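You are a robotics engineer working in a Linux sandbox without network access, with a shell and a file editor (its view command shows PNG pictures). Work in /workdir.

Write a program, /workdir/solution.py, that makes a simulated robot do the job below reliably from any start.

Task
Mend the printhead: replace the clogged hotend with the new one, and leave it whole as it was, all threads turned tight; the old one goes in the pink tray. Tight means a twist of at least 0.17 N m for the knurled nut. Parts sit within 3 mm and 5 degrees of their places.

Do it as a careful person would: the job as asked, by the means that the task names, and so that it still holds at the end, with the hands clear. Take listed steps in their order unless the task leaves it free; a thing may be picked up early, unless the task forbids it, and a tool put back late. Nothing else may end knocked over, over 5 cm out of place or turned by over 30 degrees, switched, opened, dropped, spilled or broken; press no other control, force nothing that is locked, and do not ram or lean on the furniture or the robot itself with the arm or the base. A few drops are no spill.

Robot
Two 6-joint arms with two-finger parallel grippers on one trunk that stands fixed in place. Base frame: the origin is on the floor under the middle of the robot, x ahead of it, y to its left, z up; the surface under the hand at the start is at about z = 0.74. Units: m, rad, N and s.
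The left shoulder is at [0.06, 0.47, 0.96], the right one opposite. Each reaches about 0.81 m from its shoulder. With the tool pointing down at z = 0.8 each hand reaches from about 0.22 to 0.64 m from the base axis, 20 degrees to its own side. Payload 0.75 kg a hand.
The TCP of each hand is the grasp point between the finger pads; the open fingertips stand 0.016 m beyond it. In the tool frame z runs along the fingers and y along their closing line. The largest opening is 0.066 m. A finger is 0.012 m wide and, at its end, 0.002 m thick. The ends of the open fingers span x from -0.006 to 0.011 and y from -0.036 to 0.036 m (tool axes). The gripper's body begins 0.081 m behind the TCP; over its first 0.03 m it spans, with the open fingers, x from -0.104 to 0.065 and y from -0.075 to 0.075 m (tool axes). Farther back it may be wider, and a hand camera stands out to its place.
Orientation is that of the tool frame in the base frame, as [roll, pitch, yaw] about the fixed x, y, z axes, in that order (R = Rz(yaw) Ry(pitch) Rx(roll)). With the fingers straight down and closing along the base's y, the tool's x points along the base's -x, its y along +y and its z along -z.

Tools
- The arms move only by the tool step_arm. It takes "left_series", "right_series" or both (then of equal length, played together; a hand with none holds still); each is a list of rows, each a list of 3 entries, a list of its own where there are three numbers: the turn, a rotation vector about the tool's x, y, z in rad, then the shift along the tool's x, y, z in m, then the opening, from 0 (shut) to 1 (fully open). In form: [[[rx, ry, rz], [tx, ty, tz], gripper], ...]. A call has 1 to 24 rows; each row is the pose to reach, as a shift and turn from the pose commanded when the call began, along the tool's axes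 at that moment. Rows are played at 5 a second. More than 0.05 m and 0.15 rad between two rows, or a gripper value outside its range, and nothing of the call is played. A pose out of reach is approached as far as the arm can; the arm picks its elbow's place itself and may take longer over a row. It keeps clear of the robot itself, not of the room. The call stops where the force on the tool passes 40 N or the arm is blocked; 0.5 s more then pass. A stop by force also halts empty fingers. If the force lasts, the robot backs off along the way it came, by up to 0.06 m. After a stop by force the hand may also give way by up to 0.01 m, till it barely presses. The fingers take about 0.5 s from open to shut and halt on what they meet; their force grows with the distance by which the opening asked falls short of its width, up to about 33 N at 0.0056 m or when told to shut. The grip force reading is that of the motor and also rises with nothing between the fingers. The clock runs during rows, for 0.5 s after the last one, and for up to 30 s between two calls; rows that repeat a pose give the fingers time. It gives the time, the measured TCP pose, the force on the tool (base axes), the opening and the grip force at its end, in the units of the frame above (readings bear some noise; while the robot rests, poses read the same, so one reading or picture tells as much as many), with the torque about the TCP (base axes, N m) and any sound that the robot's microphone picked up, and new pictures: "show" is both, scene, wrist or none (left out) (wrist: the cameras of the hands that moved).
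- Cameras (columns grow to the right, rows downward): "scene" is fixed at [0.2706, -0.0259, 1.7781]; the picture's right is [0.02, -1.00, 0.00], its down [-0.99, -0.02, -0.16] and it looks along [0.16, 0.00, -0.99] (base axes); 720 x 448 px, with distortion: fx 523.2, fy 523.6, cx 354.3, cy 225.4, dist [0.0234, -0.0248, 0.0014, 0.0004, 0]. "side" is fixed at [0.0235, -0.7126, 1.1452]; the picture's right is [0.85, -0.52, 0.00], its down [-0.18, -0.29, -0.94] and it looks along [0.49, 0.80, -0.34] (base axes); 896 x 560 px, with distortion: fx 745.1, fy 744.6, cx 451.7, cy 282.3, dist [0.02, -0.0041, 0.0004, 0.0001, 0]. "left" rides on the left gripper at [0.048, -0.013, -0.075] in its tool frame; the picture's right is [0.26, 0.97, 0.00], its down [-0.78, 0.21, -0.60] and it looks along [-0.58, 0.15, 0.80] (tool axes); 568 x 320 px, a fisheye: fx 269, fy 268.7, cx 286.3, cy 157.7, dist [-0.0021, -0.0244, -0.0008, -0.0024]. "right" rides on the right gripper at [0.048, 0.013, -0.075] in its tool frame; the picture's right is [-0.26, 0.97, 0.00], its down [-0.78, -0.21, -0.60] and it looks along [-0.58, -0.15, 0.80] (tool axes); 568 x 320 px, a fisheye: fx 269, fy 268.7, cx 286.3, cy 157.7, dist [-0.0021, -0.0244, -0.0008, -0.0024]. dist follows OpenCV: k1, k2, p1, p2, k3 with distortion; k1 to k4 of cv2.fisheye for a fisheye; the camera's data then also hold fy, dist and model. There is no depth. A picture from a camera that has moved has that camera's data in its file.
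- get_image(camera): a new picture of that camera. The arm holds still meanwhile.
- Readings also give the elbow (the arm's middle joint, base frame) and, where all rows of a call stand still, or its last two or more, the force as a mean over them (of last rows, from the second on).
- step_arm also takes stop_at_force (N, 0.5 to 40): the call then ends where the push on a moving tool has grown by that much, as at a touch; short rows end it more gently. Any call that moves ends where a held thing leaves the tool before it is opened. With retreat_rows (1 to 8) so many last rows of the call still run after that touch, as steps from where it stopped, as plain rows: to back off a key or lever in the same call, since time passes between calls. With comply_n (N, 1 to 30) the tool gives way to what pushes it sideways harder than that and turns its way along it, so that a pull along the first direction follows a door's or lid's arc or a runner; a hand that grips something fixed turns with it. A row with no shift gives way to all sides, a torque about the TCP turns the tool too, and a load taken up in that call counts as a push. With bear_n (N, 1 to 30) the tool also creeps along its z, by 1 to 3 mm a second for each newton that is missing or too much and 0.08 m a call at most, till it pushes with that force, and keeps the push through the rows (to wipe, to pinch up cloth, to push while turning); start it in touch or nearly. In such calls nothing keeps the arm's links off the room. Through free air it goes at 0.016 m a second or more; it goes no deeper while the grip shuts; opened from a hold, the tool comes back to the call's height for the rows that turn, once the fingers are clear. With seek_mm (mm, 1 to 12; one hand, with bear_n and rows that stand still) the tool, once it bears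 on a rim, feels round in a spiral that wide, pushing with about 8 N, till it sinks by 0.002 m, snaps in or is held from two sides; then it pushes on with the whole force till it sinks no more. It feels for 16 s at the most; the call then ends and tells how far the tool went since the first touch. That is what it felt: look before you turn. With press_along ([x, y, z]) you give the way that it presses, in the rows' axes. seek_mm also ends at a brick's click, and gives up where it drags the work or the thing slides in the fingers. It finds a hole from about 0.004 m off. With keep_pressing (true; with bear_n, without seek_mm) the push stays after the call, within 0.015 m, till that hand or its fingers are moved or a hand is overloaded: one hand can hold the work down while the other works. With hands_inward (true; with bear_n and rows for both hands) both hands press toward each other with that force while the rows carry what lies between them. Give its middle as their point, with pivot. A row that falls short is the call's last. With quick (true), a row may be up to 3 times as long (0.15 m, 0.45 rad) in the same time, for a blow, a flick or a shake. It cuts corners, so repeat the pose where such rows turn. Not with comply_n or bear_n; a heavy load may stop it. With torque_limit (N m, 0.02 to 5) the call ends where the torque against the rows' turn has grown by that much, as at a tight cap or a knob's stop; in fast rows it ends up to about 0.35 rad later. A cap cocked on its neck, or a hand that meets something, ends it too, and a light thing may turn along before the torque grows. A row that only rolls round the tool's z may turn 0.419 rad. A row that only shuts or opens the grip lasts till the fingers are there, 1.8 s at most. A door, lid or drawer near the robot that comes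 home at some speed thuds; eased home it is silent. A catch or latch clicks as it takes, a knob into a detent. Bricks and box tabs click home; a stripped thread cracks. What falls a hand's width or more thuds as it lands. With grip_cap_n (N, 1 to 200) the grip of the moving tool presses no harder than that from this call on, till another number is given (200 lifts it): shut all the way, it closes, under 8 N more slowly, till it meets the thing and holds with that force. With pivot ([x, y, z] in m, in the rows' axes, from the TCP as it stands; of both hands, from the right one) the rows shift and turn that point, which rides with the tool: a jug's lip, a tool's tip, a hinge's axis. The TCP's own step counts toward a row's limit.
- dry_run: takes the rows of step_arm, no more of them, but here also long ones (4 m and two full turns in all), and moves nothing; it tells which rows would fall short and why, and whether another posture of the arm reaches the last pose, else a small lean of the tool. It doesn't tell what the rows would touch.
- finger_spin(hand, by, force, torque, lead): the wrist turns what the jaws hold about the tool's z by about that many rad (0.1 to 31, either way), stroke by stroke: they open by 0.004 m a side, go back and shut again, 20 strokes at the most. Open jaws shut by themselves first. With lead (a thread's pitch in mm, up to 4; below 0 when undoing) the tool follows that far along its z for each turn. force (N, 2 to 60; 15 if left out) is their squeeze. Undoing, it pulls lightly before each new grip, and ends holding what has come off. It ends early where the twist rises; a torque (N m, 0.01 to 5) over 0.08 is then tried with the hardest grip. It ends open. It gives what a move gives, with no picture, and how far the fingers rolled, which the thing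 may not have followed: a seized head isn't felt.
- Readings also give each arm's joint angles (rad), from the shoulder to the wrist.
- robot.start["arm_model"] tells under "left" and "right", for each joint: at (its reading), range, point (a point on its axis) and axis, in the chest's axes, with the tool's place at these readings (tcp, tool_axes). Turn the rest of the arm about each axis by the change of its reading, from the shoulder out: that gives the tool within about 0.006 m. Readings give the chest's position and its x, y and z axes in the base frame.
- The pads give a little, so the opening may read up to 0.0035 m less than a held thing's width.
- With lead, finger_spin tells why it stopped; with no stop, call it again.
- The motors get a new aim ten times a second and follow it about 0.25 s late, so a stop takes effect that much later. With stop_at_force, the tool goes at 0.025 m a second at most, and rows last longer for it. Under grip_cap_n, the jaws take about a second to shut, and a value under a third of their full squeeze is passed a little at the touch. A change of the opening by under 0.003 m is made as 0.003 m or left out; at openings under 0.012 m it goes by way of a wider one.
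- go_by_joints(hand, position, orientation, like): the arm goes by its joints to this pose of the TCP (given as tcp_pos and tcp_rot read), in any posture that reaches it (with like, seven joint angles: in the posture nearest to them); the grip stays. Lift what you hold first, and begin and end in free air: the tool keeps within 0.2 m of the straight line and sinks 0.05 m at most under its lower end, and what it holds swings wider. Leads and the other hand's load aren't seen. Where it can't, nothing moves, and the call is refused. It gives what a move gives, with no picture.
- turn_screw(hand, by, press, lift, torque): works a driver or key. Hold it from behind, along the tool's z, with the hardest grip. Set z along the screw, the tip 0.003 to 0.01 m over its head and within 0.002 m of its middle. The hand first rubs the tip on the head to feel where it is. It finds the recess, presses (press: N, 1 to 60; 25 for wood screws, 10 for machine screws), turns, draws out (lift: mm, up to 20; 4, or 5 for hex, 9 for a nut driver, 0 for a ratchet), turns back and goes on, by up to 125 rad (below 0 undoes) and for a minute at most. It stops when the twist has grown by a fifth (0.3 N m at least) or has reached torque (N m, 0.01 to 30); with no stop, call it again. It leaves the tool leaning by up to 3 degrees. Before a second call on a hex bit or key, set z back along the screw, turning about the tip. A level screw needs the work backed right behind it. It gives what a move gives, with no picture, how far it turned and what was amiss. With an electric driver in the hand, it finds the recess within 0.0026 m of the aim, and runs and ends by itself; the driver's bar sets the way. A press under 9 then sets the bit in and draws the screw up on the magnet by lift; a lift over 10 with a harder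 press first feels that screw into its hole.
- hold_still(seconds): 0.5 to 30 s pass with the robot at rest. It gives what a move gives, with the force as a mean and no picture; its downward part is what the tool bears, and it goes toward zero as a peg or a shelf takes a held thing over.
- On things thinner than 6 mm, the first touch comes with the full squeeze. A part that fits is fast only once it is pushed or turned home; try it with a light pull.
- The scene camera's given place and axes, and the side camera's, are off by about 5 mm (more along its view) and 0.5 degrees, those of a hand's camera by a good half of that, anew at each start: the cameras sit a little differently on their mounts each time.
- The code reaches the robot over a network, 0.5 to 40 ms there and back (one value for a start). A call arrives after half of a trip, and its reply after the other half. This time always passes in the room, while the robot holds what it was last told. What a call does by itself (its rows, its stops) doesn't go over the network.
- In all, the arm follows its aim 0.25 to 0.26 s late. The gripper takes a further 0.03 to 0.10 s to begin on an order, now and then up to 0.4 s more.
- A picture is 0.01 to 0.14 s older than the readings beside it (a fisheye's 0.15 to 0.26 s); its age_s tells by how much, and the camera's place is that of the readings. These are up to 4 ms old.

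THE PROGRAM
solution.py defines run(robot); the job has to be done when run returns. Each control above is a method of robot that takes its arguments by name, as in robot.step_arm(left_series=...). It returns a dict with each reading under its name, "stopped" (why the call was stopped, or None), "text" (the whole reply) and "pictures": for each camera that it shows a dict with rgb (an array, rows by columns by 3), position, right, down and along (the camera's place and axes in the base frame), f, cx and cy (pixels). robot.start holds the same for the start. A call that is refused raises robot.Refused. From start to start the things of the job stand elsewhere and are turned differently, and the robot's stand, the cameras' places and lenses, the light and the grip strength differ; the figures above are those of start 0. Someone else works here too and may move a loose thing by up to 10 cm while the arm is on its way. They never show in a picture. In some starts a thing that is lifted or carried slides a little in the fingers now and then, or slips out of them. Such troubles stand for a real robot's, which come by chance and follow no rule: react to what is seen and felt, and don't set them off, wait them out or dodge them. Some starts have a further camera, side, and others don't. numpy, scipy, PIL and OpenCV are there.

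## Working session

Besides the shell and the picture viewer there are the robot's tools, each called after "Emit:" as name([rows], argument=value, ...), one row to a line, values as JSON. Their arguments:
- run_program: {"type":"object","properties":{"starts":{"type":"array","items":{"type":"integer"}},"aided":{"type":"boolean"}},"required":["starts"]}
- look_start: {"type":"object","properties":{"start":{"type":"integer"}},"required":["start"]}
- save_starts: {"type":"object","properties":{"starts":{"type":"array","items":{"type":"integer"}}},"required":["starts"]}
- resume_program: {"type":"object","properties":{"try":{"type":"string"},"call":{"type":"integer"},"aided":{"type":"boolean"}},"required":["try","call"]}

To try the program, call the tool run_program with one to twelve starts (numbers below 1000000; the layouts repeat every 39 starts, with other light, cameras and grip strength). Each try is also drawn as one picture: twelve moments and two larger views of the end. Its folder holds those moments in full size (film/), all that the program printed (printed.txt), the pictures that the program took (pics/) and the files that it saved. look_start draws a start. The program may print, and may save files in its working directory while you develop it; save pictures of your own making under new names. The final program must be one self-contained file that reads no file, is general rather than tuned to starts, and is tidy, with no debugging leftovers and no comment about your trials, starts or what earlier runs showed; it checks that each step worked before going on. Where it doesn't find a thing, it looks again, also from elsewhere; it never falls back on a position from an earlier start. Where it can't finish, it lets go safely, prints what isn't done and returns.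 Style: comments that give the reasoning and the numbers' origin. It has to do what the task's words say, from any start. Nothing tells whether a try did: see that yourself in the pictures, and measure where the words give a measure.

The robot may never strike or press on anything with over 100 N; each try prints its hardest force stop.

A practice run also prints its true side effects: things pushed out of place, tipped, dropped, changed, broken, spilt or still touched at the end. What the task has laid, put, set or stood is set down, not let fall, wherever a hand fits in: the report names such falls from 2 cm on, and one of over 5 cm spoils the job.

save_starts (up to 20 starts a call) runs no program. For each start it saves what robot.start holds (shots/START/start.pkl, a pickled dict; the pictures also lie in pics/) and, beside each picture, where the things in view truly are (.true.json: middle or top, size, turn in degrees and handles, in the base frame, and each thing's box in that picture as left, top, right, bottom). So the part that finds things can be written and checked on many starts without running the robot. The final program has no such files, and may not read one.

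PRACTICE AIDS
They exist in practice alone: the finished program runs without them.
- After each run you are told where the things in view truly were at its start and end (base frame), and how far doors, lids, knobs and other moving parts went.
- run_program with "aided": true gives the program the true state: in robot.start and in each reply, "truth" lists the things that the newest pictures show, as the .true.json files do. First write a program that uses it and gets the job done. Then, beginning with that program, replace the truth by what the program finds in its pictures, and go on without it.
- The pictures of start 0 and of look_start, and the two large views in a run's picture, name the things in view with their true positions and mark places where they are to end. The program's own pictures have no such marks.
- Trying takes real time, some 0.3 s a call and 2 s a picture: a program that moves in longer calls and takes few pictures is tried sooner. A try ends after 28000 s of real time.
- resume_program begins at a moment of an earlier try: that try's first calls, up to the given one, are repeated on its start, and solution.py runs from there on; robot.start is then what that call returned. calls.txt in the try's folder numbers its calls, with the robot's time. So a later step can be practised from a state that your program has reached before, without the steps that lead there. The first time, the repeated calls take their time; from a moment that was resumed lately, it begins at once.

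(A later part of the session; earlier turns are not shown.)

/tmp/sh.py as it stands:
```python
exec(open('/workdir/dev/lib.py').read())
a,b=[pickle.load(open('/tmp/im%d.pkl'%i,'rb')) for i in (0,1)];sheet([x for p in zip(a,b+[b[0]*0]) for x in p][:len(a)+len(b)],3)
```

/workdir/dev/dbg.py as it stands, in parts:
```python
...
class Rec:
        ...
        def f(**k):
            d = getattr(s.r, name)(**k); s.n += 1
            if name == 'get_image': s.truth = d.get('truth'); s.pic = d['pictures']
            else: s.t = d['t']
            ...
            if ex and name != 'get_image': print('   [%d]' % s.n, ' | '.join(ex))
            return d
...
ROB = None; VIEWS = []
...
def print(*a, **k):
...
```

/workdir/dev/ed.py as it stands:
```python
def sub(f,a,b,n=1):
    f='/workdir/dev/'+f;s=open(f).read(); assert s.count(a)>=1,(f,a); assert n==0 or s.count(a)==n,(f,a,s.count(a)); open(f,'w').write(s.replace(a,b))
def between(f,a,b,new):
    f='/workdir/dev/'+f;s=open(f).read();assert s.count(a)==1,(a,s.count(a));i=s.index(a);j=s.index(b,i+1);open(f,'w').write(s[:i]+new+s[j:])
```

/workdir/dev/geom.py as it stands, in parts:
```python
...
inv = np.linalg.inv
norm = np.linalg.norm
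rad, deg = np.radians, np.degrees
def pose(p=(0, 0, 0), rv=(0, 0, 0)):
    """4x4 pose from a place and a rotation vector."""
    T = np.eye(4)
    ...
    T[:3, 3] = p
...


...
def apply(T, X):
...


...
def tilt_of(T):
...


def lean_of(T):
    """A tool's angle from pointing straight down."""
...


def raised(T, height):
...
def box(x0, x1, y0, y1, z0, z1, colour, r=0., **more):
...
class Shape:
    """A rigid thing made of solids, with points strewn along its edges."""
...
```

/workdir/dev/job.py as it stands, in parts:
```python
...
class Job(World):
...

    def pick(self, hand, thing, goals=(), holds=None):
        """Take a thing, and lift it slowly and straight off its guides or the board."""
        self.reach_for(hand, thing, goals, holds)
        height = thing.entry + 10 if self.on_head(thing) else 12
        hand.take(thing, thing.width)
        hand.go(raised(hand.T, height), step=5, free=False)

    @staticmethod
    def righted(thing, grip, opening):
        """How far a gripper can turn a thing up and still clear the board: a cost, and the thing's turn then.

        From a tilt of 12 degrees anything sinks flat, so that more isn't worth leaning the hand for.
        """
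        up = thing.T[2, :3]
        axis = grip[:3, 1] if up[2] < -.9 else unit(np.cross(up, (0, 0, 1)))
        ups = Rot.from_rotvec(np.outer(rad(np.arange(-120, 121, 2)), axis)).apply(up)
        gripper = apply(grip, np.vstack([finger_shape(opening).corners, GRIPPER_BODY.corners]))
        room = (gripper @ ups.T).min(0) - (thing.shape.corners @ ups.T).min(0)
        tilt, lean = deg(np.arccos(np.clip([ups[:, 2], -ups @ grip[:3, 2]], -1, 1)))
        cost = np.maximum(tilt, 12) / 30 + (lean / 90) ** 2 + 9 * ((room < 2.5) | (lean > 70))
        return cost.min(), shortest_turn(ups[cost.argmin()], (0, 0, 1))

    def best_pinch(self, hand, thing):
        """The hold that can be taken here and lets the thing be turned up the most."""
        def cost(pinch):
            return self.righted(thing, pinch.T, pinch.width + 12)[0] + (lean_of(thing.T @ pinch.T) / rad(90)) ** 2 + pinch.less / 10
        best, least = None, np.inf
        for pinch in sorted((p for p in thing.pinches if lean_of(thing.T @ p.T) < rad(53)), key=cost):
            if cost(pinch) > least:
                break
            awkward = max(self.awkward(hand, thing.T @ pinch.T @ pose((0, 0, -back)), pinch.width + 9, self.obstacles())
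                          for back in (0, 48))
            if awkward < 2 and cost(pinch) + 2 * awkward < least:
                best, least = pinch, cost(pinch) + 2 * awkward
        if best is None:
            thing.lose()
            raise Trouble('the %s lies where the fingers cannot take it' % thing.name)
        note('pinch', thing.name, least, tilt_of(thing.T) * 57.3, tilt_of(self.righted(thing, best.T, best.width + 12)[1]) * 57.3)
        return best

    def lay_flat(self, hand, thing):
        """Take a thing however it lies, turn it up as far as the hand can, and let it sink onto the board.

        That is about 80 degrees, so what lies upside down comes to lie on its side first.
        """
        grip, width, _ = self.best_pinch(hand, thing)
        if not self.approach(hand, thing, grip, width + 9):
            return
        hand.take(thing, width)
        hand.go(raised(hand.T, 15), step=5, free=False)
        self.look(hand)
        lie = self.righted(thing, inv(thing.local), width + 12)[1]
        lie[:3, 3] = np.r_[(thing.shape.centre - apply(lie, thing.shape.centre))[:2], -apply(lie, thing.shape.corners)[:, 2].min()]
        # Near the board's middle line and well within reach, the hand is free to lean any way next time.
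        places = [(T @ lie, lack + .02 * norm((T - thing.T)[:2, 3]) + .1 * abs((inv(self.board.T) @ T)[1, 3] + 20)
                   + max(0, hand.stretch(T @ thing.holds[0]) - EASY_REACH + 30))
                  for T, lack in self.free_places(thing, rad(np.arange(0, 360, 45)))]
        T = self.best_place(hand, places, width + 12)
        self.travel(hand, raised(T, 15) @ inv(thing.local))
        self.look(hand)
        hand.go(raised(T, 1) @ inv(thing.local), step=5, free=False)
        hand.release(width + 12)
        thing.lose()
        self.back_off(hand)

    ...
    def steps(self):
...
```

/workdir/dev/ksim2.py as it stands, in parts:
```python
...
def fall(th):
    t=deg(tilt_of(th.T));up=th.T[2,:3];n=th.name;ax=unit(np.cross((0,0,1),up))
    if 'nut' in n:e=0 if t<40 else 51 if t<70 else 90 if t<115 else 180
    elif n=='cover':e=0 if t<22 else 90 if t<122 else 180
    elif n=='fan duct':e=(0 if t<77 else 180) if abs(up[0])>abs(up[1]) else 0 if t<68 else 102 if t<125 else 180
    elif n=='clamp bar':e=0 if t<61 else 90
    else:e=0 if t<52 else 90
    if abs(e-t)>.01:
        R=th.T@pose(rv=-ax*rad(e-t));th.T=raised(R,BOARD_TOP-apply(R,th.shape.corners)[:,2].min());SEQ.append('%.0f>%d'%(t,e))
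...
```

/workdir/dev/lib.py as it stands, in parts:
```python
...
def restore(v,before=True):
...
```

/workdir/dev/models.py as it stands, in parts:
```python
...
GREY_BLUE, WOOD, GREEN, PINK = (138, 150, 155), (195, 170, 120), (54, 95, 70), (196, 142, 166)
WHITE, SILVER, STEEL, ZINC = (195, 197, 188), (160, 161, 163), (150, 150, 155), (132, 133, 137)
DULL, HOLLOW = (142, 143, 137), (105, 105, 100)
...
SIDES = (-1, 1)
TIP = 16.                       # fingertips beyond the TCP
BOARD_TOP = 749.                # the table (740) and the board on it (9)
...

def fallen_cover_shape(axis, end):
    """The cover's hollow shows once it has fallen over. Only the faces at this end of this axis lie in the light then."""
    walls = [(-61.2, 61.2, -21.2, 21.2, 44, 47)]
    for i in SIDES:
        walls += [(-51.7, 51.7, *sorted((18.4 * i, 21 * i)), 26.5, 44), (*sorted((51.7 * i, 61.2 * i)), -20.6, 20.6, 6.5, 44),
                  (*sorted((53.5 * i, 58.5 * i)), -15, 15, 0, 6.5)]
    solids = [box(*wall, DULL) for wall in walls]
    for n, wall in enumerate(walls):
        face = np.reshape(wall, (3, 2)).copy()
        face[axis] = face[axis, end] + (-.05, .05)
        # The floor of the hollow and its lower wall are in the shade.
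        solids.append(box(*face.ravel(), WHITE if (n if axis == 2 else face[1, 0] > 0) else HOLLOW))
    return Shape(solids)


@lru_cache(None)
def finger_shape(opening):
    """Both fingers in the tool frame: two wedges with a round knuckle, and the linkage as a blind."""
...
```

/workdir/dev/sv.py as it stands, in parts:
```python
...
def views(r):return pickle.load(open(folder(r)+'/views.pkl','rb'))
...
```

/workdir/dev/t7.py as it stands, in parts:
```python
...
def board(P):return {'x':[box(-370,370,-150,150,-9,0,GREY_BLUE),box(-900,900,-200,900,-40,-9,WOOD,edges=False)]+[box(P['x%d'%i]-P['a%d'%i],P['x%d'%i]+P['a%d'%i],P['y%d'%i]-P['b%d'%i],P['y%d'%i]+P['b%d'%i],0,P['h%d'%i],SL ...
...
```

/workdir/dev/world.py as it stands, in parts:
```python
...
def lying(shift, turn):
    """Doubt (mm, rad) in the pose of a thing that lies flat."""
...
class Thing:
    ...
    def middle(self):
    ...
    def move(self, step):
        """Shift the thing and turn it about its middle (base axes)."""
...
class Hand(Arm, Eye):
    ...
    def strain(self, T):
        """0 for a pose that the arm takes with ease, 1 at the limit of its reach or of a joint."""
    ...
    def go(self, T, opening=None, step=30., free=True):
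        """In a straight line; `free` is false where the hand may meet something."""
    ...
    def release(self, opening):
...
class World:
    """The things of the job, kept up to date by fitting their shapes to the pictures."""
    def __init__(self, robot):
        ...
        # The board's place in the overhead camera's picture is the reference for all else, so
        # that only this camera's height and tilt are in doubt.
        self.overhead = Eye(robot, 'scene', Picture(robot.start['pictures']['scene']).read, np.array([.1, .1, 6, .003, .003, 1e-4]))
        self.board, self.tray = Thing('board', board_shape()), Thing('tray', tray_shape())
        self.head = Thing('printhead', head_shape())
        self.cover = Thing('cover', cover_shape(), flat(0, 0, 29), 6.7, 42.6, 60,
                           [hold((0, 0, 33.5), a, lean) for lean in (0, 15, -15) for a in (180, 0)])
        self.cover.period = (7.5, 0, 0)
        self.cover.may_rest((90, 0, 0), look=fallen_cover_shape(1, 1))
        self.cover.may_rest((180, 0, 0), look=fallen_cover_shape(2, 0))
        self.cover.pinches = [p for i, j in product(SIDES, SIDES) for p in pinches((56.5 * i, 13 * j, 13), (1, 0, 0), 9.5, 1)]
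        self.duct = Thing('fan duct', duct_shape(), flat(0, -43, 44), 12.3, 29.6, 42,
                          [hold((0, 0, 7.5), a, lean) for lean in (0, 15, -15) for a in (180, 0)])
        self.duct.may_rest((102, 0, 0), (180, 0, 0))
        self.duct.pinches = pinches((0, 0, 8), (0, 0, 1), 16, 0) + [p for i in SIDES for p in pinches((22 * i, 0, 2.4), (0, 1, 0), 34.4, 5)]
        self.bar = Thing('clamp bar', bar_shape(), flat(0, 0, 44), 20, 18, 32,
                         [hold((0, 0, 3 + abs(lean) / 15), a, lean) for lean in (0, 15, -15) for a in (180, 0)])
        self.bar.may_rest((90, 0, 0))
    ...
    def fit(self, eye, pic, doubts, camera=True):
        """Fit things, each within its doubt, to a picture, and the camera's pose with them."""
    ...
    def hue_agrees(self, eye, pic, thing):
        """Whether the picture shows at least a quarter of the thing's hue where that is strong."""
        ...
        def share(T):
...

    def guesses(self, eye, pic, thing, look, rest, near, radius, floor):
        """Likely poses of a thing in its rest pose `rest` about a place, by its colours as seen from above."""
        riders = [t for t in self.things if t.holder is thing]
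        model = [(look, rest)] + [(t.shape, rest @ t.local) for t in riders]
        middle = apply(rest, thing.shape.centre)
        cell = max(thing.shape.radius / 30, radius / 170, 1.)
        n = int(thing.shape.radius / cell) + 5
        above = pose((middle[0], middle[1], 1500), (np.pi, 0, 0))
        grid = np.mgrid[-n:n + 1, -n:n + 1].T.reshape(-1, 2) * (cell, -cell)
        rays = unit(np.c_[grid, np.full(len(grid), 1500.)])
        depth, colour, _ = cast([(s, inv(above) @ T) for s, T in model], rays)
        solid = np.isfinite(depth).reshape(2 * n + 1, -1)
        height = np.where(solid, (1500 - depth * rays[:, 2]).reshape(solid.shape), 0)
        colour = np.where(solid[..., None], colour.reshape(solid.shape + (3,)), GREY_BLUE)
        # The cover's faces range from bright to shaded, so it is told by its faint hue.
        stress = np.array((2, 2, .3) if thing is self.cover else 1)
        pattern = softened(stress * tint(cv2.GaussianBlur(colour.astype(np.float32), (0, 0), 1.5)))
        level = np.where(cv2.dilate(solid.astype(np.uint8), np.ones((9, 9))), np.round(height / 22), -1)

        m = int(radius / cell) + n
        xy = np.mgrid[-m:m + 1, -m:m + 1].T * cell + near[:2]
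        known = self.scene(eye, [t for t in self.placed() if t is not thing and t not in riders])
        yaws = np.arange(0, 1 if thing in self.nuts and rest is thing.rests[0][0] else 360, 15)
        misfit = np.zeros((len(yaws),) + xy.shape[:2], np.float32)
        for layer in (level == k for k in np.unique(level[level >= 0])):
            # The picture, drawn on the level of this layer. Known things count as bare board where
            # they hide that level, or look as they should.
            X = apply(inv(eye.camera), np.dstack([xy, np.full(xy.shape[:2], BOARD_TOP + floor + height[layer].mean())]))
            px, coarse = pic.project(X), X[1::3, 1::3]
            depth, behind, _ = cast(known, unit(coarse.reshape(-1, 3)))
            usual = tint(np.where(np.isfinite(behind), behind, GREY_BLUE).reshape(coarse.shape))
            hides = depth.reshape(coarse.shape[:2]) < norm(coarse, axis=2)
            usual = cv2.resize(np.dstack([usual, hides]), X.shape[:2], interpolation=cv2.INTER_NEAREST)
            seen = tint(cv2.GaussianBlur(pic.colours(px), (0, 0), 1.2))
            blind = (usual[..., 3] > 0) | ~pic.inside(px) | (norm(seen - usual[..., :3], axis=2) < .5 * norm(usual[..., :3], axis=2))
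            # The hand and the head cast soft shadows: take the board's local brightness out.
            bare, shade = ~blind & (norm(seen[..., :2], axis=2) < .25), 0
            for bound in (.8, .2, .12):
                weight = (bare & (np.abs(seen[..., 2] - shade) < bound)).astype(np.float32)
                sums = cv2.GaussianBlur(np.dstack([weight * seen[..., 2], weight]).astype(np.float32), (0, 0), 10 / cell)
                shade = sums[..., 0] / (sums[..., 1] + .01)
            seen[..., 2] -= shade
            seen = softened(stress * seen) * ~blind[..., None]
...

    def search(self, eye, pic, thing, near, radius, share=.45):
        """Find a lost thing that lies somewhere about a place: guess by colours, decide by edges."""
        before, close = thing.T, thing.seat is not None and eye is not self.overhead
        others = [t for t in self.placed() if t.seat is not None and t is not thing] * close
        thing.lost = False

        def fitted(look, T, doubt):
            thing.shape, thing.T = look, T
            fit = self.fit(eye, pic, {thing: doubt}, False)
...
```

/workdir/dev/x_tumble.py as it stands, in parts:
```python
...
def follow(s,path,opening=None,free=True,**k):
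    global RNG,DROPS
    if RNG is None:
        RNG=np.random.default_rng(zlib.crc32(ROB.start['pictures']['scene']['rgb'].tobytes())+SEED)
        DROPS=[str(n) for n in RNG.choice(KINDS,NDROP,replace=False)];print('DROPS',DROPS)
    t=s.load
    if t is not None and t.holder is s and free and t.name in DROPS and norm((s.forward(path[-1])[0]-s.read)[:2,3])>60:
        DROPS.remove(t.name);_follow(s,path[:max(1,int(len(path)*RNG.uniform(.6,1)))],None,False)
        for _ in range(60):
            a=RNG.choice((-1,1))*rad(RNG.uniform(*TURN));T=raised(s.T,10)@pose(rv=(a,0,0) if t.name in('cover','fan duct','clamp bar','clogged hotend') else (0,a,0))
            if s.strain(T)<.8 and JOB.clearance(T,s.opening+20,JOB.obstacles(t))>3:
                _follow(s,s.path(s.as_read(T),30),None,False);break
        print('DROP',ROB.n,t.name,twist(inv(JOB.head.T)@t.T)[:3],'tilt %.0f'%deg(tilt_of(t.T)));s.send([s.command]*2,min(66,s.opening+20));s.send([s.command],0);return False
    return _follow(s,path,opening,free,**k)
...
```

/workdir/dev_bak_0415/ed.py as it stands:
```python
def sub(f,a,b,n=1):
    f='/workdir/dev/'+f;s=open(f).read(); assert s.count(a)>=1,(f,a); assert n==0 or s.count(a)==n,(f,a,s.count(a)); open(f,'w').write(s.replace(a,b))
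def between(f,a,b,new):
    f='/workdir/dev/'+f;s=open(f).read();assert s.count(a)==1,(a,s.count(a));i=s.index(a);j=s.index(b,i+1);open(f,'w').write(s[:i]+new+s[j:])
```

View /workdir/v/a.png

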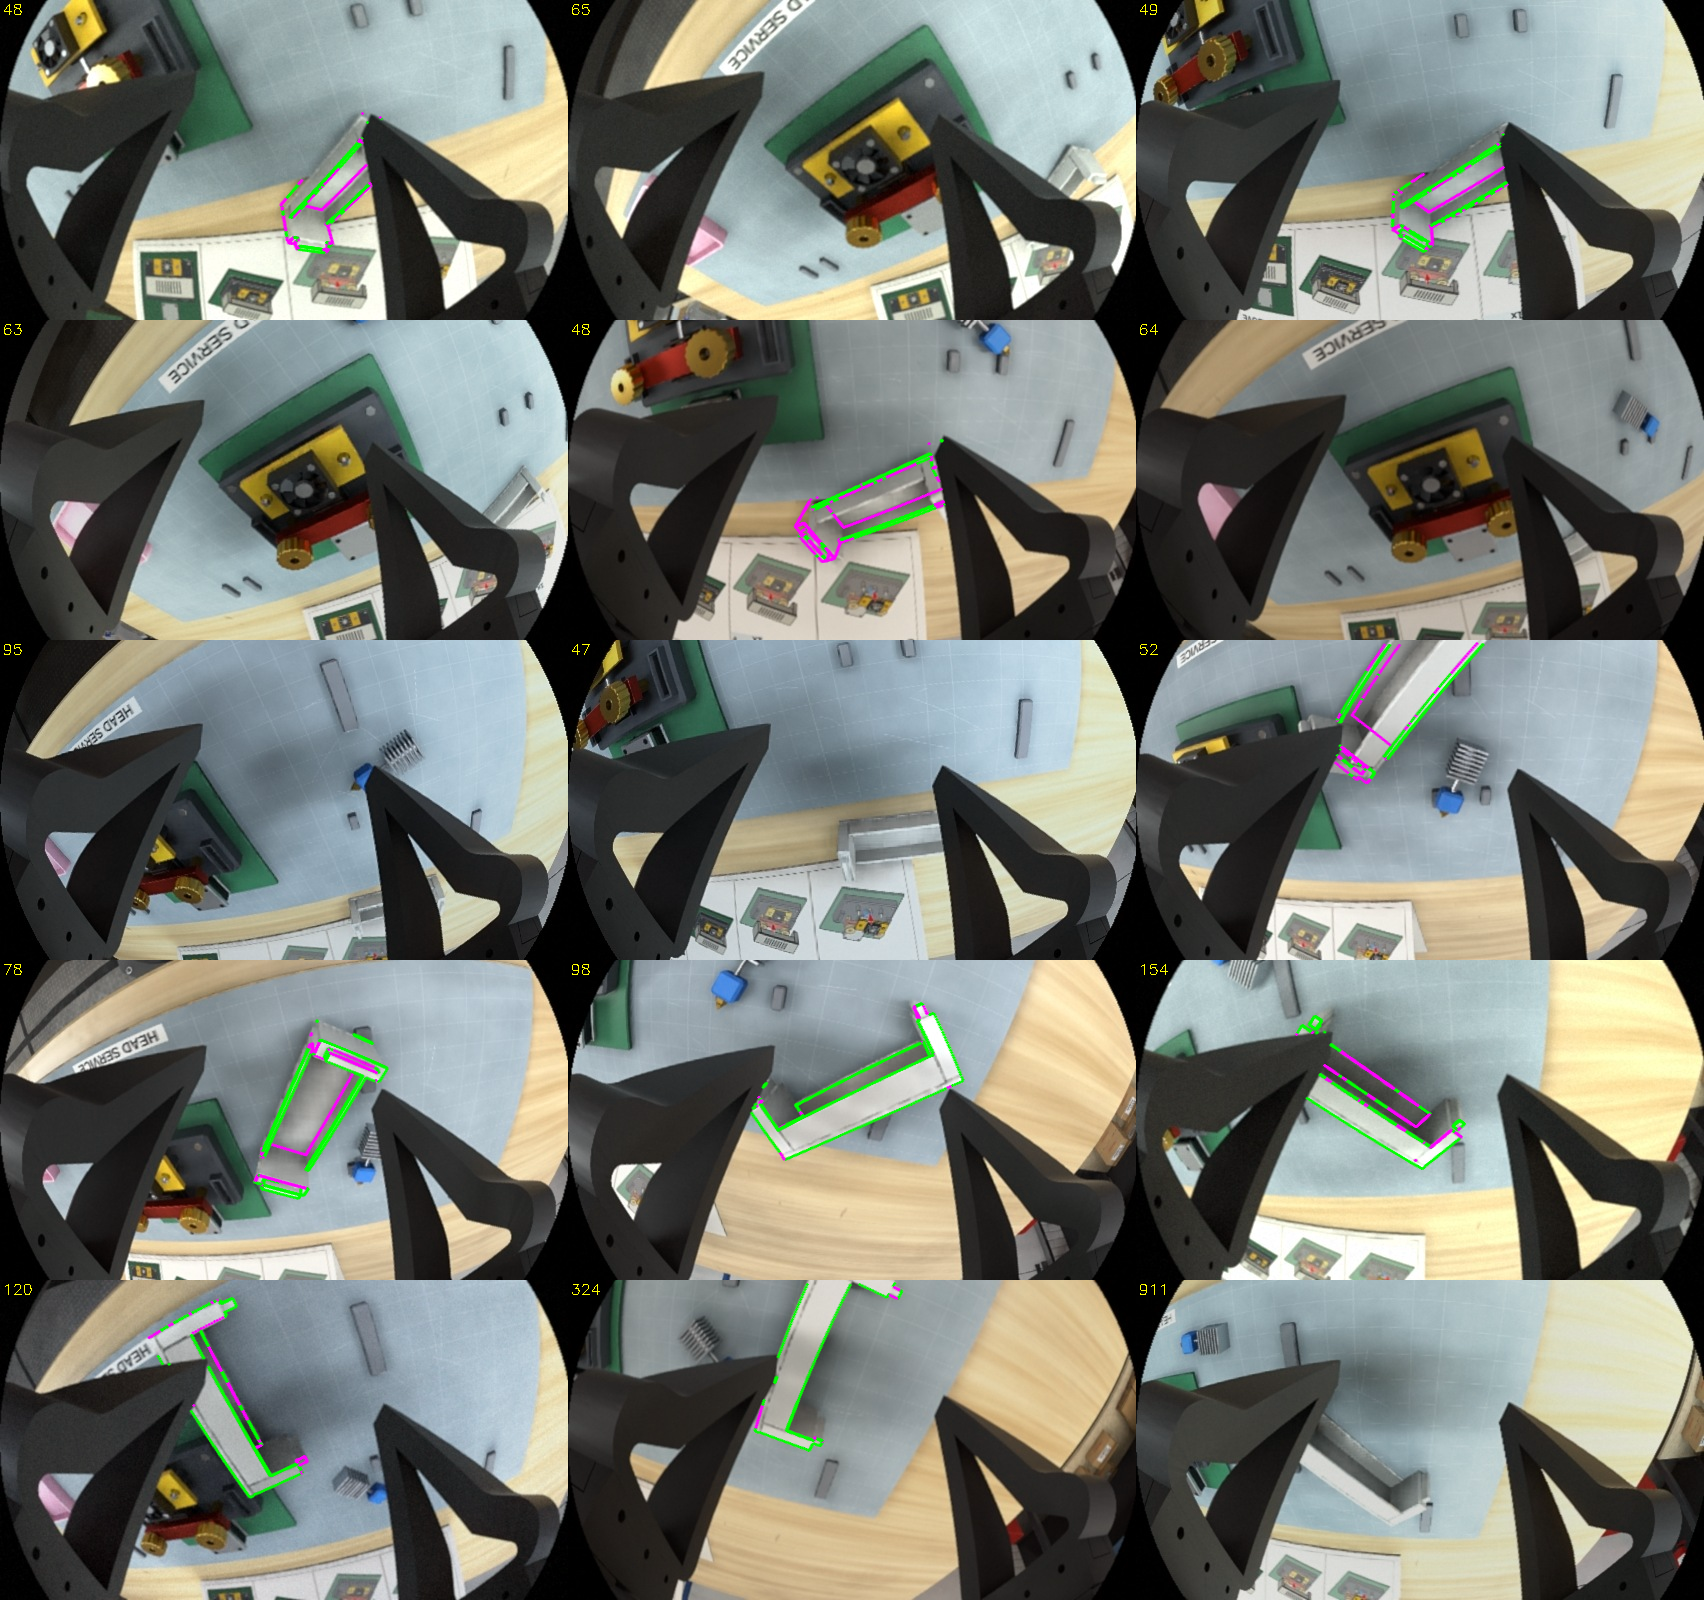

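```bash
cd /workdir; cat > /tmp/e3.py <<'EOF'
exec(open('/workdir/dev/ed.py').read())
W='world.py';M='models.py';J='job.py'
between(M,"def fallen_cover_shape(","@lru_cache(None)\ndef finger_shape",'''def fallen_cover_shape(upside_down):
    """The cover is a trough. Once it has fallen over, only the faces that point up are bright."""
    solids = [box(-61.2, 61.2, -21.2, 21.2, 44, 47, DULL)]
    if not upside_down:
        solids += [box(-51.7, 51.7, -21, 18.4, 26.5, 44, HOLLOW), box(-61.2, 61.2, 21.2, 21.3, 26.5, 47, WHITE)]
    for i in SIDES:
        skirt = (-51.7, 51.7, *sorted((18.4 * i, 21 * i)), 26.5, 44)
        leg, tab = (*sorted((51.7 * i, 61.2 * i)), -20.6, 20.6, 6.5, 44), (*sorted((53.5 * i, 58.5 * i)), -15, 15, 0, 6.5)
        for x0, x1, y0, y1, z0, z1 in [leg, tab] + [skirt] * upside_down:
            bright = (x0, x1, y0, y1, z0 - .1, z0) if upside_down else (x0, x1, y1, y1 + .1, z0, min(z1, 26.5))
            solids += [box(x0, x1, y0, y1, z0, z1, DULL), box(*bright, WHITE)]
    return Shape(solids)


''')
sub(W,"fallen_cover_shape(1, 1)","fallen_cover_shape(False)")
sub(W,"fallen_cover_shape(2, 0)","fallen_cover_shape(True)")
EOF
python3 /tmp/e3.py; dev/par t11.py "[((39,500),49,'cover'),((39,500),65,'cover'),((39,502),49,'cover'),((39,502),63,'cover'),((39,505),49,'cover'),((39,505),64,'cover'),((39,504),95,'cover'),((39,504),47,'cover'),((39,503),52,'cover'),((39,503),78,'cover'),((39,503),98,'cover'),((39,500),154,'cover'),((39,501),120,'cover'),((39,505),324,'cover'),((39,502),911,'cover'),((38,465),49,'cover'),((38,463),808,'cover'),((39,502),473,'cover')]"; python3 /tmp/sh.py
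```

```text
(39, 500) 48 left cover True off [-12.  10.   6.] tilt 170/172 0.69/467 9s
(39, 502) 49 left cover False off [0. 0. 0.] tilt 0/178 None 8s
(39, 505) 48 left cover True off [-11.   6.   8.] tilt 166/169 0.59/495 9s
(39, 504) 95 left cover False off [-317. -185.   12.] tilt 170/180 None 8s
(39, 503) 52 left cover True off [13. 18.  3.] tilt 170/117 0.67/427 8s
(39, 503) 98 left cover True off [2. 5. 1.] tilt 77/81 0.78/486 9s
(39, 501) 120 left cover True off [-2. -9.  2.] tilt 75/78 0.78/445 40s
(39, 502) 911 left cover False off [ 15. -10.   6.] tilt 173/90 None 8s
(38, 463) 808 left cover True off [-4. 23.  6.] tilt 87/90 0.65/332 9s
(39, 500) 65 left cover False off [ -89. -143.    6.] tilt 90/172 None 8s
(39, 502) 63 left cover True off [-21.  30.   1.] tilt 180/178 0.64/94 7s
(39, 505) 64 left cover False off [ -61. -131.   51.] tilt 157/169 None 12s
(39, 504) 47 left cover False off [0. 0. 8.] tilt 0/180 None 8s
(39, 503) 78 left cover True off [1. 3. 1.] tilt 177/176 0.80/893 10s
(39, 500) 154 left cover True off [-0.  2.  0.] tilt 90/90 0.67/321 8s
(39, 505) 324 left cover True off [-4.  3.  2.] tilt 89/90 0.87/212 7s
(38, 465) 48 left cover True off [-4. -4.  0.] tilt 160/160 0.87/932 44s
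(39, 502) 473 left cover False off [15. 17.  0.] tilt 90/90 None 8s
```

View /workdir/v/a.png

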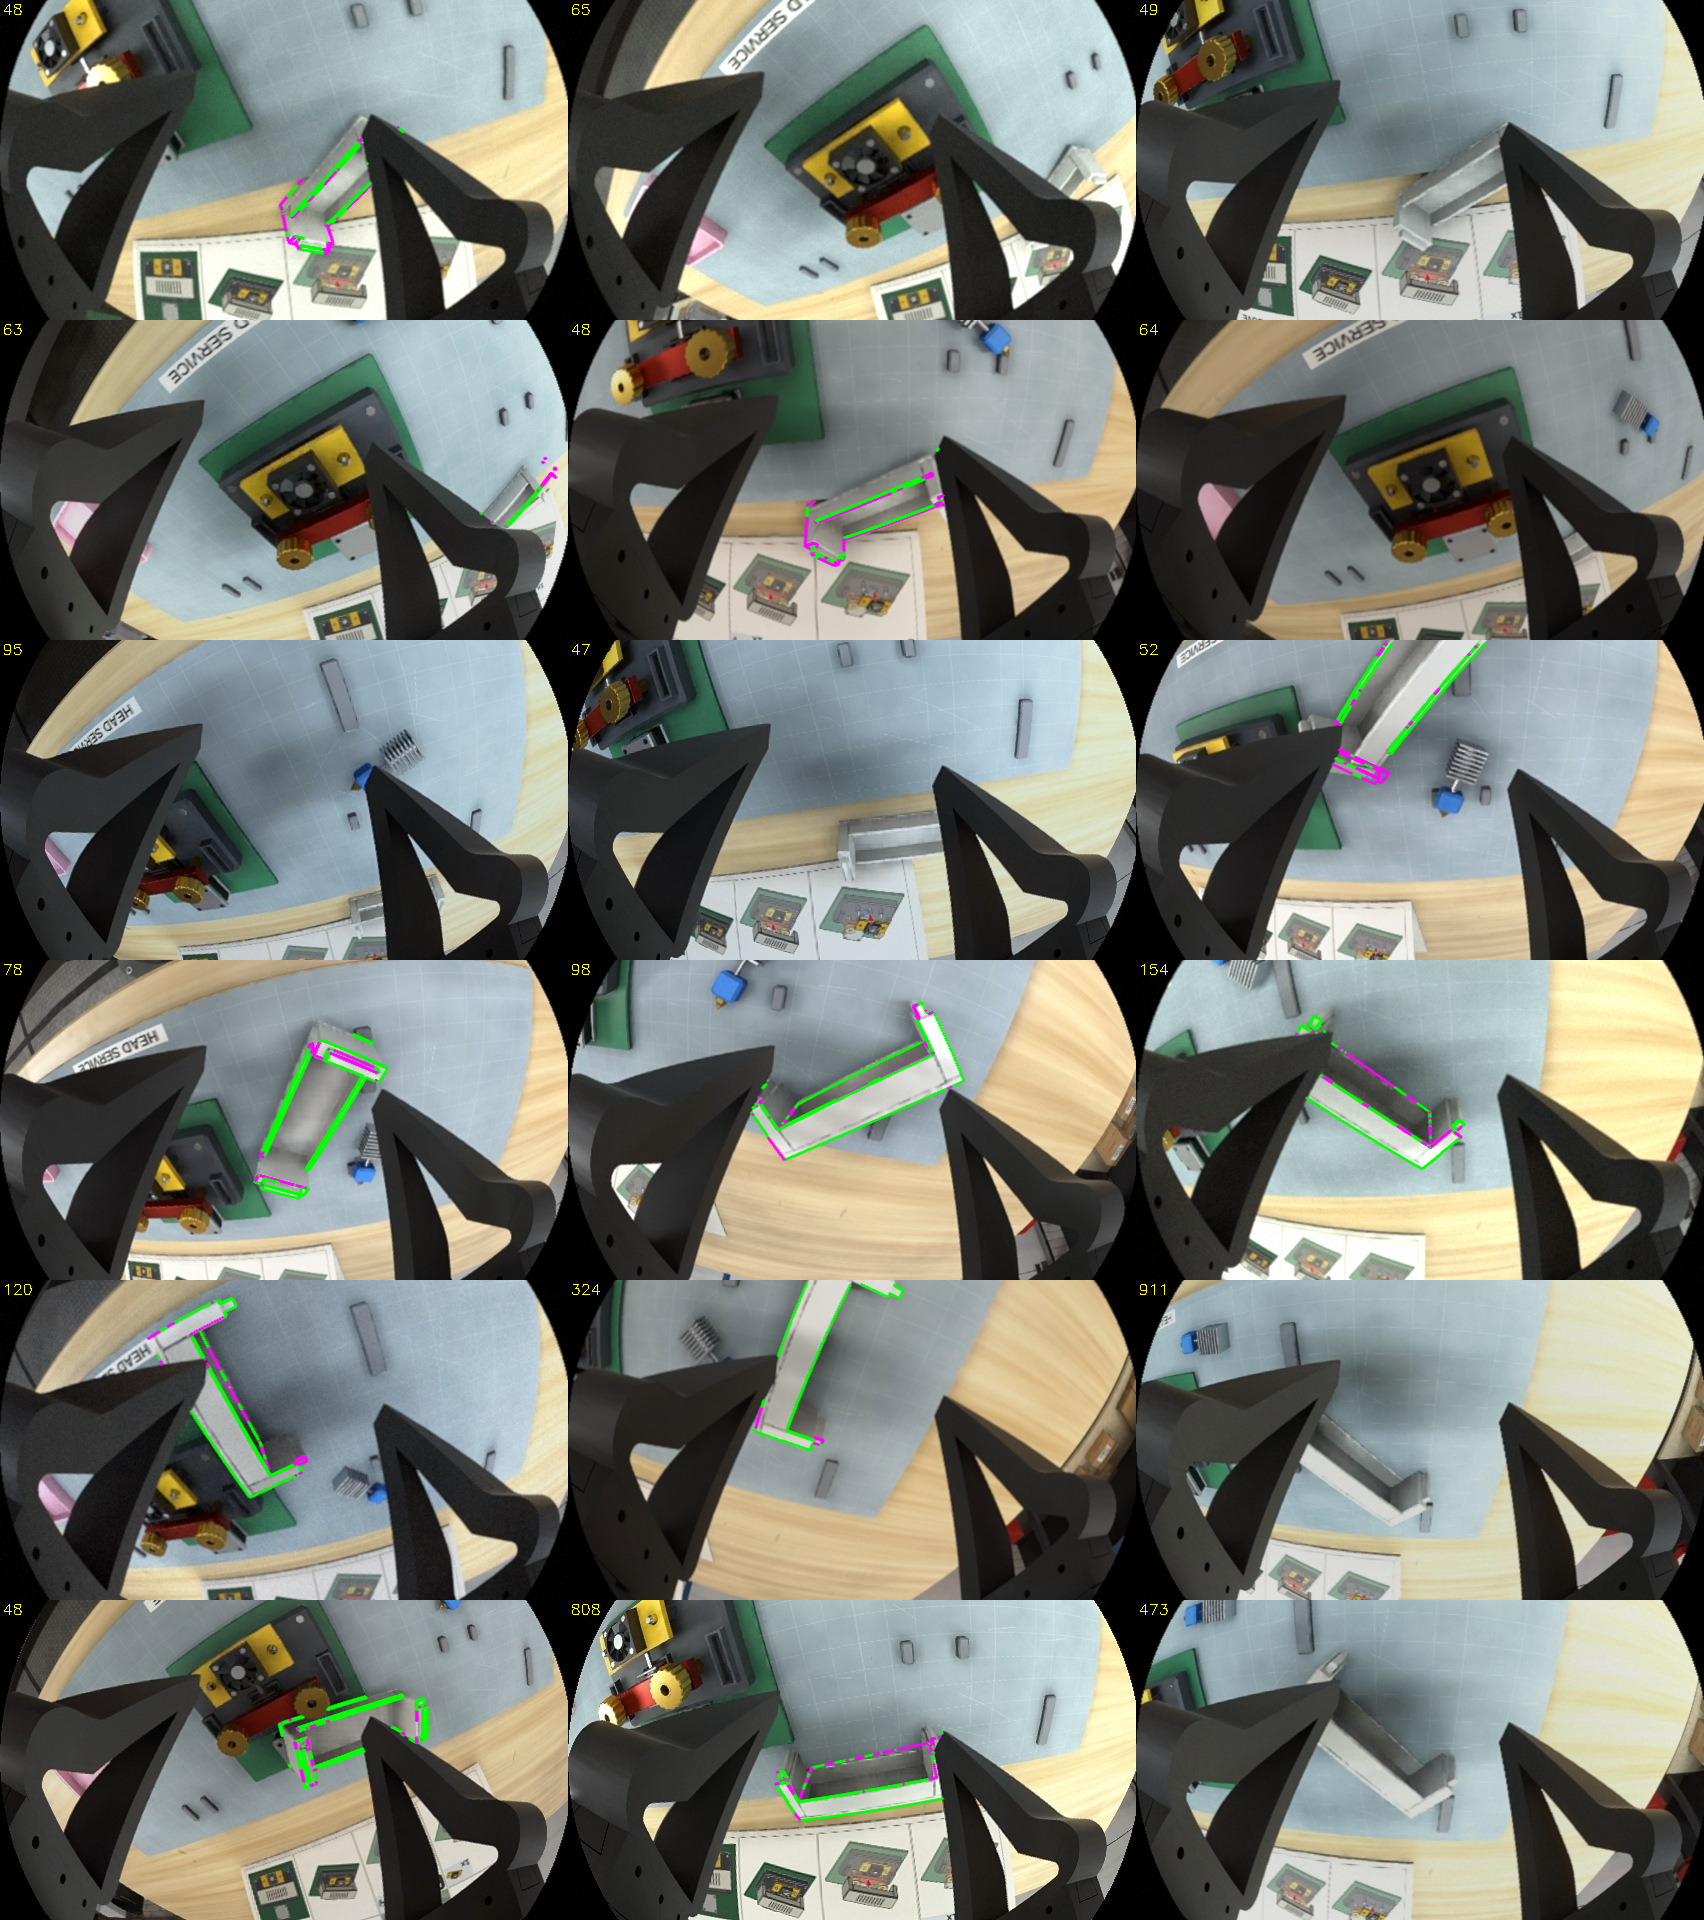

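```bash
cd /workdir; cat > /tmp/d1.py <<'EOF'
import sys;sys.argv=['x']
exec(open('/workdir/dev/lib.py').read())
np.set_printoptions(precision=2)
for r,n in (((39,502),473),((39,502),911),((39,502),49),((39,503),52)):
    v=min(views(r),key=lambda v:abs(v['n']-n));eye,pic=restore(v,False);th=W.cover
    tr=[t for t in v['truth'] if t['name']=='head cover'][0];c=np.array(tr['centre'])*1e3
    th.lost=False;print(r,n,tr['yaw'],tr['tilt'],v['gain'])
    for rest,looks in th.rests[1:]:
        G=W.guesses(eye,pic,th,looks[0],rest,c+(20,-20,0),150,0);o=[]
        for T in G:
            th.shape,th.T=looks[0],T;d0=th.middle()[:2,3]-c[:2];f=W.fit(eye,pic,{th:lying(8.7,.12)},False);th.move(f.steps[0])
            o.append((f.count[0]*f.share[0]**2,f.share[0],W.hue_agrees(eye,pic,th),d0.round(),(th.middle()[:2,3]-c[:2]).round(),round(deg(np.arctan2(th.T[1,0],th.T[0,0])))))
        print(len(G),*sorted(o,key=lambda x:-x[0])[:3],sep='\n  ')
EOF
python3 /tmp/d1.py 2>&1 | sed 's/np.float64//g; s/np\.//g; s/array//g' | cut -c1-150
```

```text
(39, 502) 473 40.0 90 [0.89 0.85 0.85]
16
  ((15.82581594022141), (0.2973421926910299), True_, ([27., 30.]), ([27., 30.]), 41)
  ((15.562057813931414), (0.2956810631229236), True_, ([29., 30.]), ([26., 30.]), 41)
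  ((13.586767485822307), (0.28695652173913044), False_, ([127., -72.]), ([118., -74.]), 86)
16
  ((13.119571196712144), (0.24093816631130063), True_, ([41., -4.]), ([40., -9.]), 40)
  ((12.38235400633771), (0.23617021276595745), True_, ([41., -4.]), ([40., -9.]), -140)
  ((6.936022099867384), (0.18908382066276802), True_, ([31.,  8.]), ([30.,  7.]), 45)
(39, 502) 911 40.0 90 [0.89 0.85 0.86]
16
  ((103.57986169674481), (0.551948051948052), False_, ([130., -71.]), ([134., -71.]), -93)
  ((13.76888211864301), (0.28975265017667845), False_, ([117., -75.]), ([107., -77.]), 86)
  ((13.508879293088162), (0.2887700534759358), False_, ([128., -77.]), ([107., -77.]), 87)
16
  ((2.394802165764265), (0.1346938775510204), True_, ([68., 35.]), ([66., 33.]), 140)
  ((2.3360163182007585), (0.13353720693170235), True_, ([68., 35.]), ([66., 33.]), -40)
  ((1.6851589999999999), (0.119), True_, ([59.,  5.]), ([59.,  3.]), -157)
(39, 502) 49 -61.0 178 [0.93 0.88 0.88]
16
  ((18.741422147856262), (0.31001589825119236), True_, ([-30., -34.]), ([-32., -28.]), 118)
  ((10.584876543209877), (0.2638888888888889), False_, ([-60.,  19.]), ([-56.,  16.]), 118)
  ((10.584876543209877), (0.2638888888888889), True_, ([-70.,  17.]), ([-56.,  16.]), 118)
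16
  ((2.4504343951882377), (0.14925373134328357), True_, ([-51., 111.]), ([-38., 112.]), 177)
  ((2.4492949444716428), (0.14593908629441624), True_, ([-51., 111.]), ([-45., 113.]), -2)
  ((2.411017862544811), (0.1480484522207268), True_, ([-37., 118.]), ([-38., 112.]), -2)
(39, 503) 52 -42.0 117 [0.85 0.85 0.84]
16
  ((56.236045648243795), (0.5426136363636364), True_, ([13.,  5.]), ([17., 10.]), 137)
  ((54.48790192407026), (0.5369318181818182), True_, ([13.,  8.]), ([17., 10.]), 137)
  ((37.86431297572756), (0.46648793565683644), True_, ([25., 37.]), ([28., 35.]), -43)
16
  ((78.759326384643), (0.4968847352024922), True_, ([22., 12.]), ([17., 15.]), 137)
  ((76.97035062384981), (0.48516320474777447), True_, ([34.,  3.]), ([30.,  2.]), -43)
  ((75.83358808629575), (0.49065420560747663), True_, ([22., 12.]), ([17., 15.]), -43)
```

```bash
cd /workdir; cat > /tmp/t12.py <<'EOF'
import sys;args=sys.argv[1:]
src=open('/workdir/dev/lib.py').read();exec(src)
code=open('/workdir/dev/world.py').read();a=code.index('    def guesses');b=code.index('    def search(')
import textwrap;exec(textwrap.dedent(code[a:b]).replace("(2, 2, .3) if thing is self.cover else 1","STRESS"));World.guesses=guesses
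L=[((39,502),473),((39,502),911),((39,502),49),((39,503),52),((39,500),48),((39,505),48),((39,503),78),((39,503),98),((39,500),154),((39,501),120),((39,505),324),((38,463),808),((38,465),48),((39,501),50),((39,502),146),((39,505),96),((39,503),64),((39,505),341)]
for r,n in L[int(args[1])::2]:
    v=min(views(r),key=lambda v:abs(v['n']-n));eye,pic=restore(v,False);th=W.cover
    tr=[t for t in v['truth'] if t['name']=='head cover'][0];c=np.array(tr['centre'])*1e3
    th.lost=False;rest,looks=th.rests[1 if tr['tilt']<135 else 2];out=[]
    for STRESS in ((2,2,.3),1,(1,1,2),(.3,.3,2)):
        G=W.guesses(eye,pic,th,looks[0],rest,c+(20,-20,0),150,0);o=[]
        for T in G:
            th.shape,th.T=looks[0],T;f=W.fit(eye,pic,{th:lying(8.7,.12)},False);th.move(f.steps[0])
            o.append((f.count[0]*f.share[0]**2*W.hue_agrees(eye,pic,th),f.share[0],norm(th.middle()[:2,3]-c[:2]),len(o)))
        out.append('%3.0f %.2f d%3.0f #%2d'%max(o or [(0,0,0,0)]))
    print(r,n,tr['tilt'],' | '.join(out))
EOF
cp /tmp/t12.py dev/t12.py; dev/par t12.py x
```

```text
(39, 502) 473 90  16 0.30 d 40 # 9 |   7 0.24 d 57 # 3 |   0 0.10 d161 #11 |   1 0.11 d134 #11
(39, 502) 49 178   2 0.15 d119 # 0 |   2 0.15 d121 # 1 |   2 0.14 d121 # 4 |   0 0.05 d 70 # 0
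(39, 500) 48 172  75 0.46 d 17 #11 |   0 0.00 d  0 # 0 |   0 0.00 d  0 # 0 |   0 0.00 d  0 # 0
(39, 503) 78 176 219 0.58 d  5 #15 | 223 0.59 d  5 #14 |   0 0.00 d  0 # 0 |   0 0.65 d166 # 5
(39, 500) 154 90 154 0.68 d  2 # 1 |   0 0.56 d152 #11 |   0 0.54 d138 # 1 |   0 0.54 d138 # 1
(39, 505) 324 90 178 0.90 d  5 # 3 | 175 0.89 d  5 #15 |  82 0.89 d 35 # 5 |  55 0.81 d 48 # 0
(38, 465) 48 160  19 0.33 d 51 #12 |  21 0.34 d 57 # 5 |   0 0.00 d  0 # 0 |   0 0.00 d  0 # 0
(39, 502) 146 90  16 0.31 d 55 #11 |   0 0.08 d 91 #12 |   1 0.13 d122 # 6 |   1 0.13 d122 # 9
(39, 503) 64 90 284 0.82 d  3 # 0 |  79 0.58 d 42 #13 |  33 0.46 d 56 # 1 |  33 0.46 d 56 # 2
(39, 502) 911 90   2 0.15 d 87 # 6 |   3 0.19 d104 #11 |   1 0.10 d147 # 7 |   0 0.07 d146 # 8
(39, 503) 52 117  55 0.54 d 19 # 0 |  56 0.54 d 20 # 4 |  56 0.54 d 20 # 5 |  56 0.54 d 20 # 5
(39, 505) 48 169  32 0.33 d 15 # 3 |   0 0.00 d  0 # 0 |   0 0.00 d  0 # 0 |   0 0.00 d  0 # 0
(39, 503) 98 81 100 0.56 d  3 # 1 |  95 0.54 d  3 # 0 |  95 0.54 d  3 # 0 |  95 0.54 d  3 # 0
(39, 501) 120 78 117 0.59 d  5 # 0 |   0 0.00 d  0 # 0 |   0 0.00 d  0 # 0 |   0 0.00 d  0 # 0
(38, 463) 808 90 129 0.63 d 22 # 1 |   0 0.27 d102 #12 |   0 0.28 d147 #12 |   0 0.25 d126 # 7
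(39, 501) 50 90 246 0.75 d  8 # 0 | 242 0.75 d  8 # 0 | 246 0.75 d  8 # 7 | 246 0.75 d  8 #15
(39, 505) 96 90 399 0.86 d  5 # 4 | 399 0.86 d  5 # 1 | 399 0.86 d  5 # 1 | 399 0.86 d  5 # 1
(39, 505) 341 90 370 0.95 d  4 # 3 | 367 0.94 d  4 #10 | 362 0.94 d  4 # 0 | 362 0.94 d  4 # 0
```

```bash
cd /workdir; cat > /tmp/e4.py <<'EOF'
exec(open('/workdir/dev/ed.py').read())
W='world.py'
sub(W,'''            hides = depth.reshape(coarse.shape[:2]) < norm(coarse, axis=2)
''','''            hides = depth.reshape(coarse.shape[:2]) < norm(coarse, axis=2)
            # In a bright picture, the table has the cover's hue.
            hides |= (behind == WOOD).all(1).reshape(hides.shape) & (thing is self.cover)
''')
EOF
python3 /tmp/e4.py; sed -i 's/for STRESS in ((2,2,.3),1,(1,1,2),(.3,.3,2))/for STRESS in ((2,2,.3),1,(2,2,1))/' dev/t12.py; dev/par t12.py x
```

```text
(39, 502) 473 90 190 0.73 d  5 #10 |  14 0.38 d110 #13 |  14 0.38 d110 #14
(39, 502) 49 178   2 0.15 d119 # 2 |   2 0.15 d121 # 1 |   3 0.15 d119 #10
(39, 500) 48 172  73 0.45 d 18 # 1 |   0 0.00 d  0 # 0 |  71 0.45 d 18 # 0
(39, 503) 78 176 219 0.58 d  5 #15 | 223 0.59 d  5 #14 | 217 0.58 d  5 # 1
(39, 500) 154 90 154 0.68 d  2 # 0 |   0 0.55 d151 #10 | 147 0.67 d  2 #13
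(39, 505) 324 90 178 0.90 d  5 # 3 | 175 0.89 d  5 #14 | 175 0.89 d  5 #12
(38, 465) 48 160  35 0.42 d 53 #11 |  21 0.34 d 57 # 5 |  36 0.43 d 53 #10
(39, 502) 146 90 186 0.69 d  6 # 6 | 188 0.69 d  6 #10 | 188 0.69 d  6 # 2
(39, 503) 64 90 284 0.82 d  3 # 0 |  79 0.58 d 42 # 9 | 286 0.82 d  3 # 0
(39, 502) 911 90   2 0.15 d 48 #13 |   6 0.23 d 82 #14 |   6 0.23 d 82 #15
(39, 503) 52 117  55 0.54 d 19 # 0 |  56 0.54 d 20 # 4 |  55 0.54 d 19 # 0
(39, 505) 48 169  11 0.24 d 27 # 4 |  10 0.22 d 14 # 3 |  14 0.27 d 44 #15
(39, 503) 98 81  96 0.55 d  3 # 1 |  95 0.54 d  3 # 0 |  95 0.54 d  3 # 0
(39, 501) 120 78 117 0.59 d  5 # 0 |   0 0.00 d  0 # 0 |   6 0.25 d 59 # 3
(38, 463) 808 90  55 0.50 d 22 #12 |   0 0.47 d 84 #11 |   0 0.43 d 88 #12
(39, 501) 50 90 245 0.75 d  8 # 1 | 242 0.75 d  8 # 1 | 246 0.75 d  8 # 1
(39, 505) 96 90 399 0.86 d  5 # 4 | 399 0.86 d  5 # 1 | 399 0.86 d  5 # 1
(39, 505) 341 90 370 0.95 d  4 # 3 | 367 0.94 d  4 #10 | 370 0.95 d  4 # 6
```

```bash
cd /workdir; cat > /tmp/e5.py <<'EOF'
exec(open('/workdir/dev/ed.py').read())
J='job.py'
sub(J,"    @staticmethod\n    def righted(thing, grip, opening):","    def righted(self, thing, grip, opening):")
sub(J,'''        room = (gripper @ ups.T).min(0) - (thing.shape.corners @ ups.T).min(0)
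        tilt, lean = deg(np.arccos(np.clip([ups[:, 2], -ups @ grip[:3, 2]], -1, 1)))
''','''        tilt, lean = deg(np.arccos(np.clip([ups[:, 2], -ups @ grip[:3, 2]], -1, 1)))
        room = (gripper @ ups.T).min(0) - (thing.shape.corners @ ups.T).min(0)
        if thing is self.cover:
            # It is pressed flat afterward, which takes the hand lower.
            tips = apply(grip, (3.3, 0, TIP))
            room = np.where(tilt < 40, ((gripper - tips) @ ups.T).min(0) + tips[2], room)
''')
sub(J,'''        best, least = None, np.inf
        for pinch in sorted((p for p in thing.pinches if lean_of(thing.T @ p.T) < rad(53)), key=cost):
''','''
        def from_above(pinch):
            T = thing.T @ pinch.T
            return lean_of(T) < rad(53) and apply(T, (3.3, 0, TIP))[2] > thing.middle()[2, 3] - 11
        best, least = None, np.inf
        for pinch in sorted(filter(from_above, thing.pinches), key=cost):
''')
sub(J,'''        hand.go(raised(T, 1) @ inv(thing.local), step=5, free=False)
        hand.release(width + 12)
''','''        grip = T @ inv(thing.local)
        hand.go(raised(grip, 1), step=5, free=False)
        if thing is self.cover and tilt_of(T) < rad(40):
            # It is top-heavy and would fall back. Drawn down and toward its raised side, it swivels
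            # between the pads onto its tabs.
            tips = apply(inv(thing.local), (3.3, 0, TIP))
            way = np.r_[-thing.high[2] * T[:2, 2], BOARD_TOP + tips[2] - apply(T, tips)[2]]
            hand.go(pose(way) @ grip, step=3, free=False)
        hand.release(width + 12)
''')
EOF
python3 /tmp/e5.py; dev/build; sed -i "s/elif n=='cover':e=0 if t<22/elif n=='cover':e=0 if t<40/" dev/ksim2.py; timeout 550 dev/par ksim2.py "[32,33,34,35]" v | grep 'cover\|TROUBLE' | cut -c1-260
```

```text
32 cover 90 [-221.   87.] ok ['24>0'] 2s | place cover 1.8 [-260.  -20.    6.   19.   19.   89.] | 
32 cover 180 [-194.  -19.] ok ['72>90', '22>0'] 3s | place cover 1.1 [-272.  -20.   18.   56.   56.   77.] ; place cover 0.0 [-276.  -26.    6.   11.   26.  133.] | 
34 cover 90 [-207.   90.] ok ['22>0'] 2s | place cover 2.8 [-251.  -20.    6.   17.  -17.  -89.] | 
34 cover 180 [-132.  -48.] ok ['60>90', '22>0'] 3s | place cover 2.1 [-170.  -40.   15.    0.   90.  156.] ; place cover 1.6 [-170.  -29.    6.    0.   34.  177.] | 
33 cover 90 [-215.  -57.] ok ['22>0'] 1s | place cover 1.6 [-251.  -20.    6.   17.  -17.  -89.] | 
33 cover 180 [-198.   -4.] ok ['70>90', '22>0'] 3s | place cover 1.1 [-272.  -20.   17.   54.   54.   78.] ; place cover 0.0 [-276.  -26.    6.   11.   26.  133.] | 
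35 cover 90 [-78.  93.] ok ['22>0'] 2s | place cover 3.7 [-139.  -20.    6.   17.   17.   89.] | 
35 cover 180 [-108.  -77.] ok ['74>90', '22>0'] 3s | place cover 2.4 [-153.  -20.   18.   57.   57.   76.] ; place cover 1.5 [-170.  -29.    6.   -0.   34.  177.] | load hits printhead 2
```

```bash
cd /workdir; python3 - <<'EOF'
s=open('dev/x_tumble.py').read()
s=s.replace("RNG.uniform(.6,1)","RNG.uniform(.95,1.2)")
s=s.replace("if s.strain(T)<.8 and","u=apply(inv(JOB.board.T),T[:3,3]+50*T[:3,2])\n            if abs(u[1])<(125 if _>40 else 85) and s.strain(T)<.8 and")
s+='''
_attempt=Job.attempt
def attempt(s,step):
    global N0;N0=ROB.n;return _attempt(s,step)
Job.attempt=attempt
class Long(BaseException):pass
_f2=Job.find
def find2(s,hand,thing):
    if ROB.n-N0>330:print('TOO LONG');raise SystemExit
    return _f2(s,hand,thing)
Job.find=find2
'''
open('dev/x_tumble.py','w').write(s)
EOF
dev/build "$(cat dev/x_tumble.py)"
```

```text
(no output)
```

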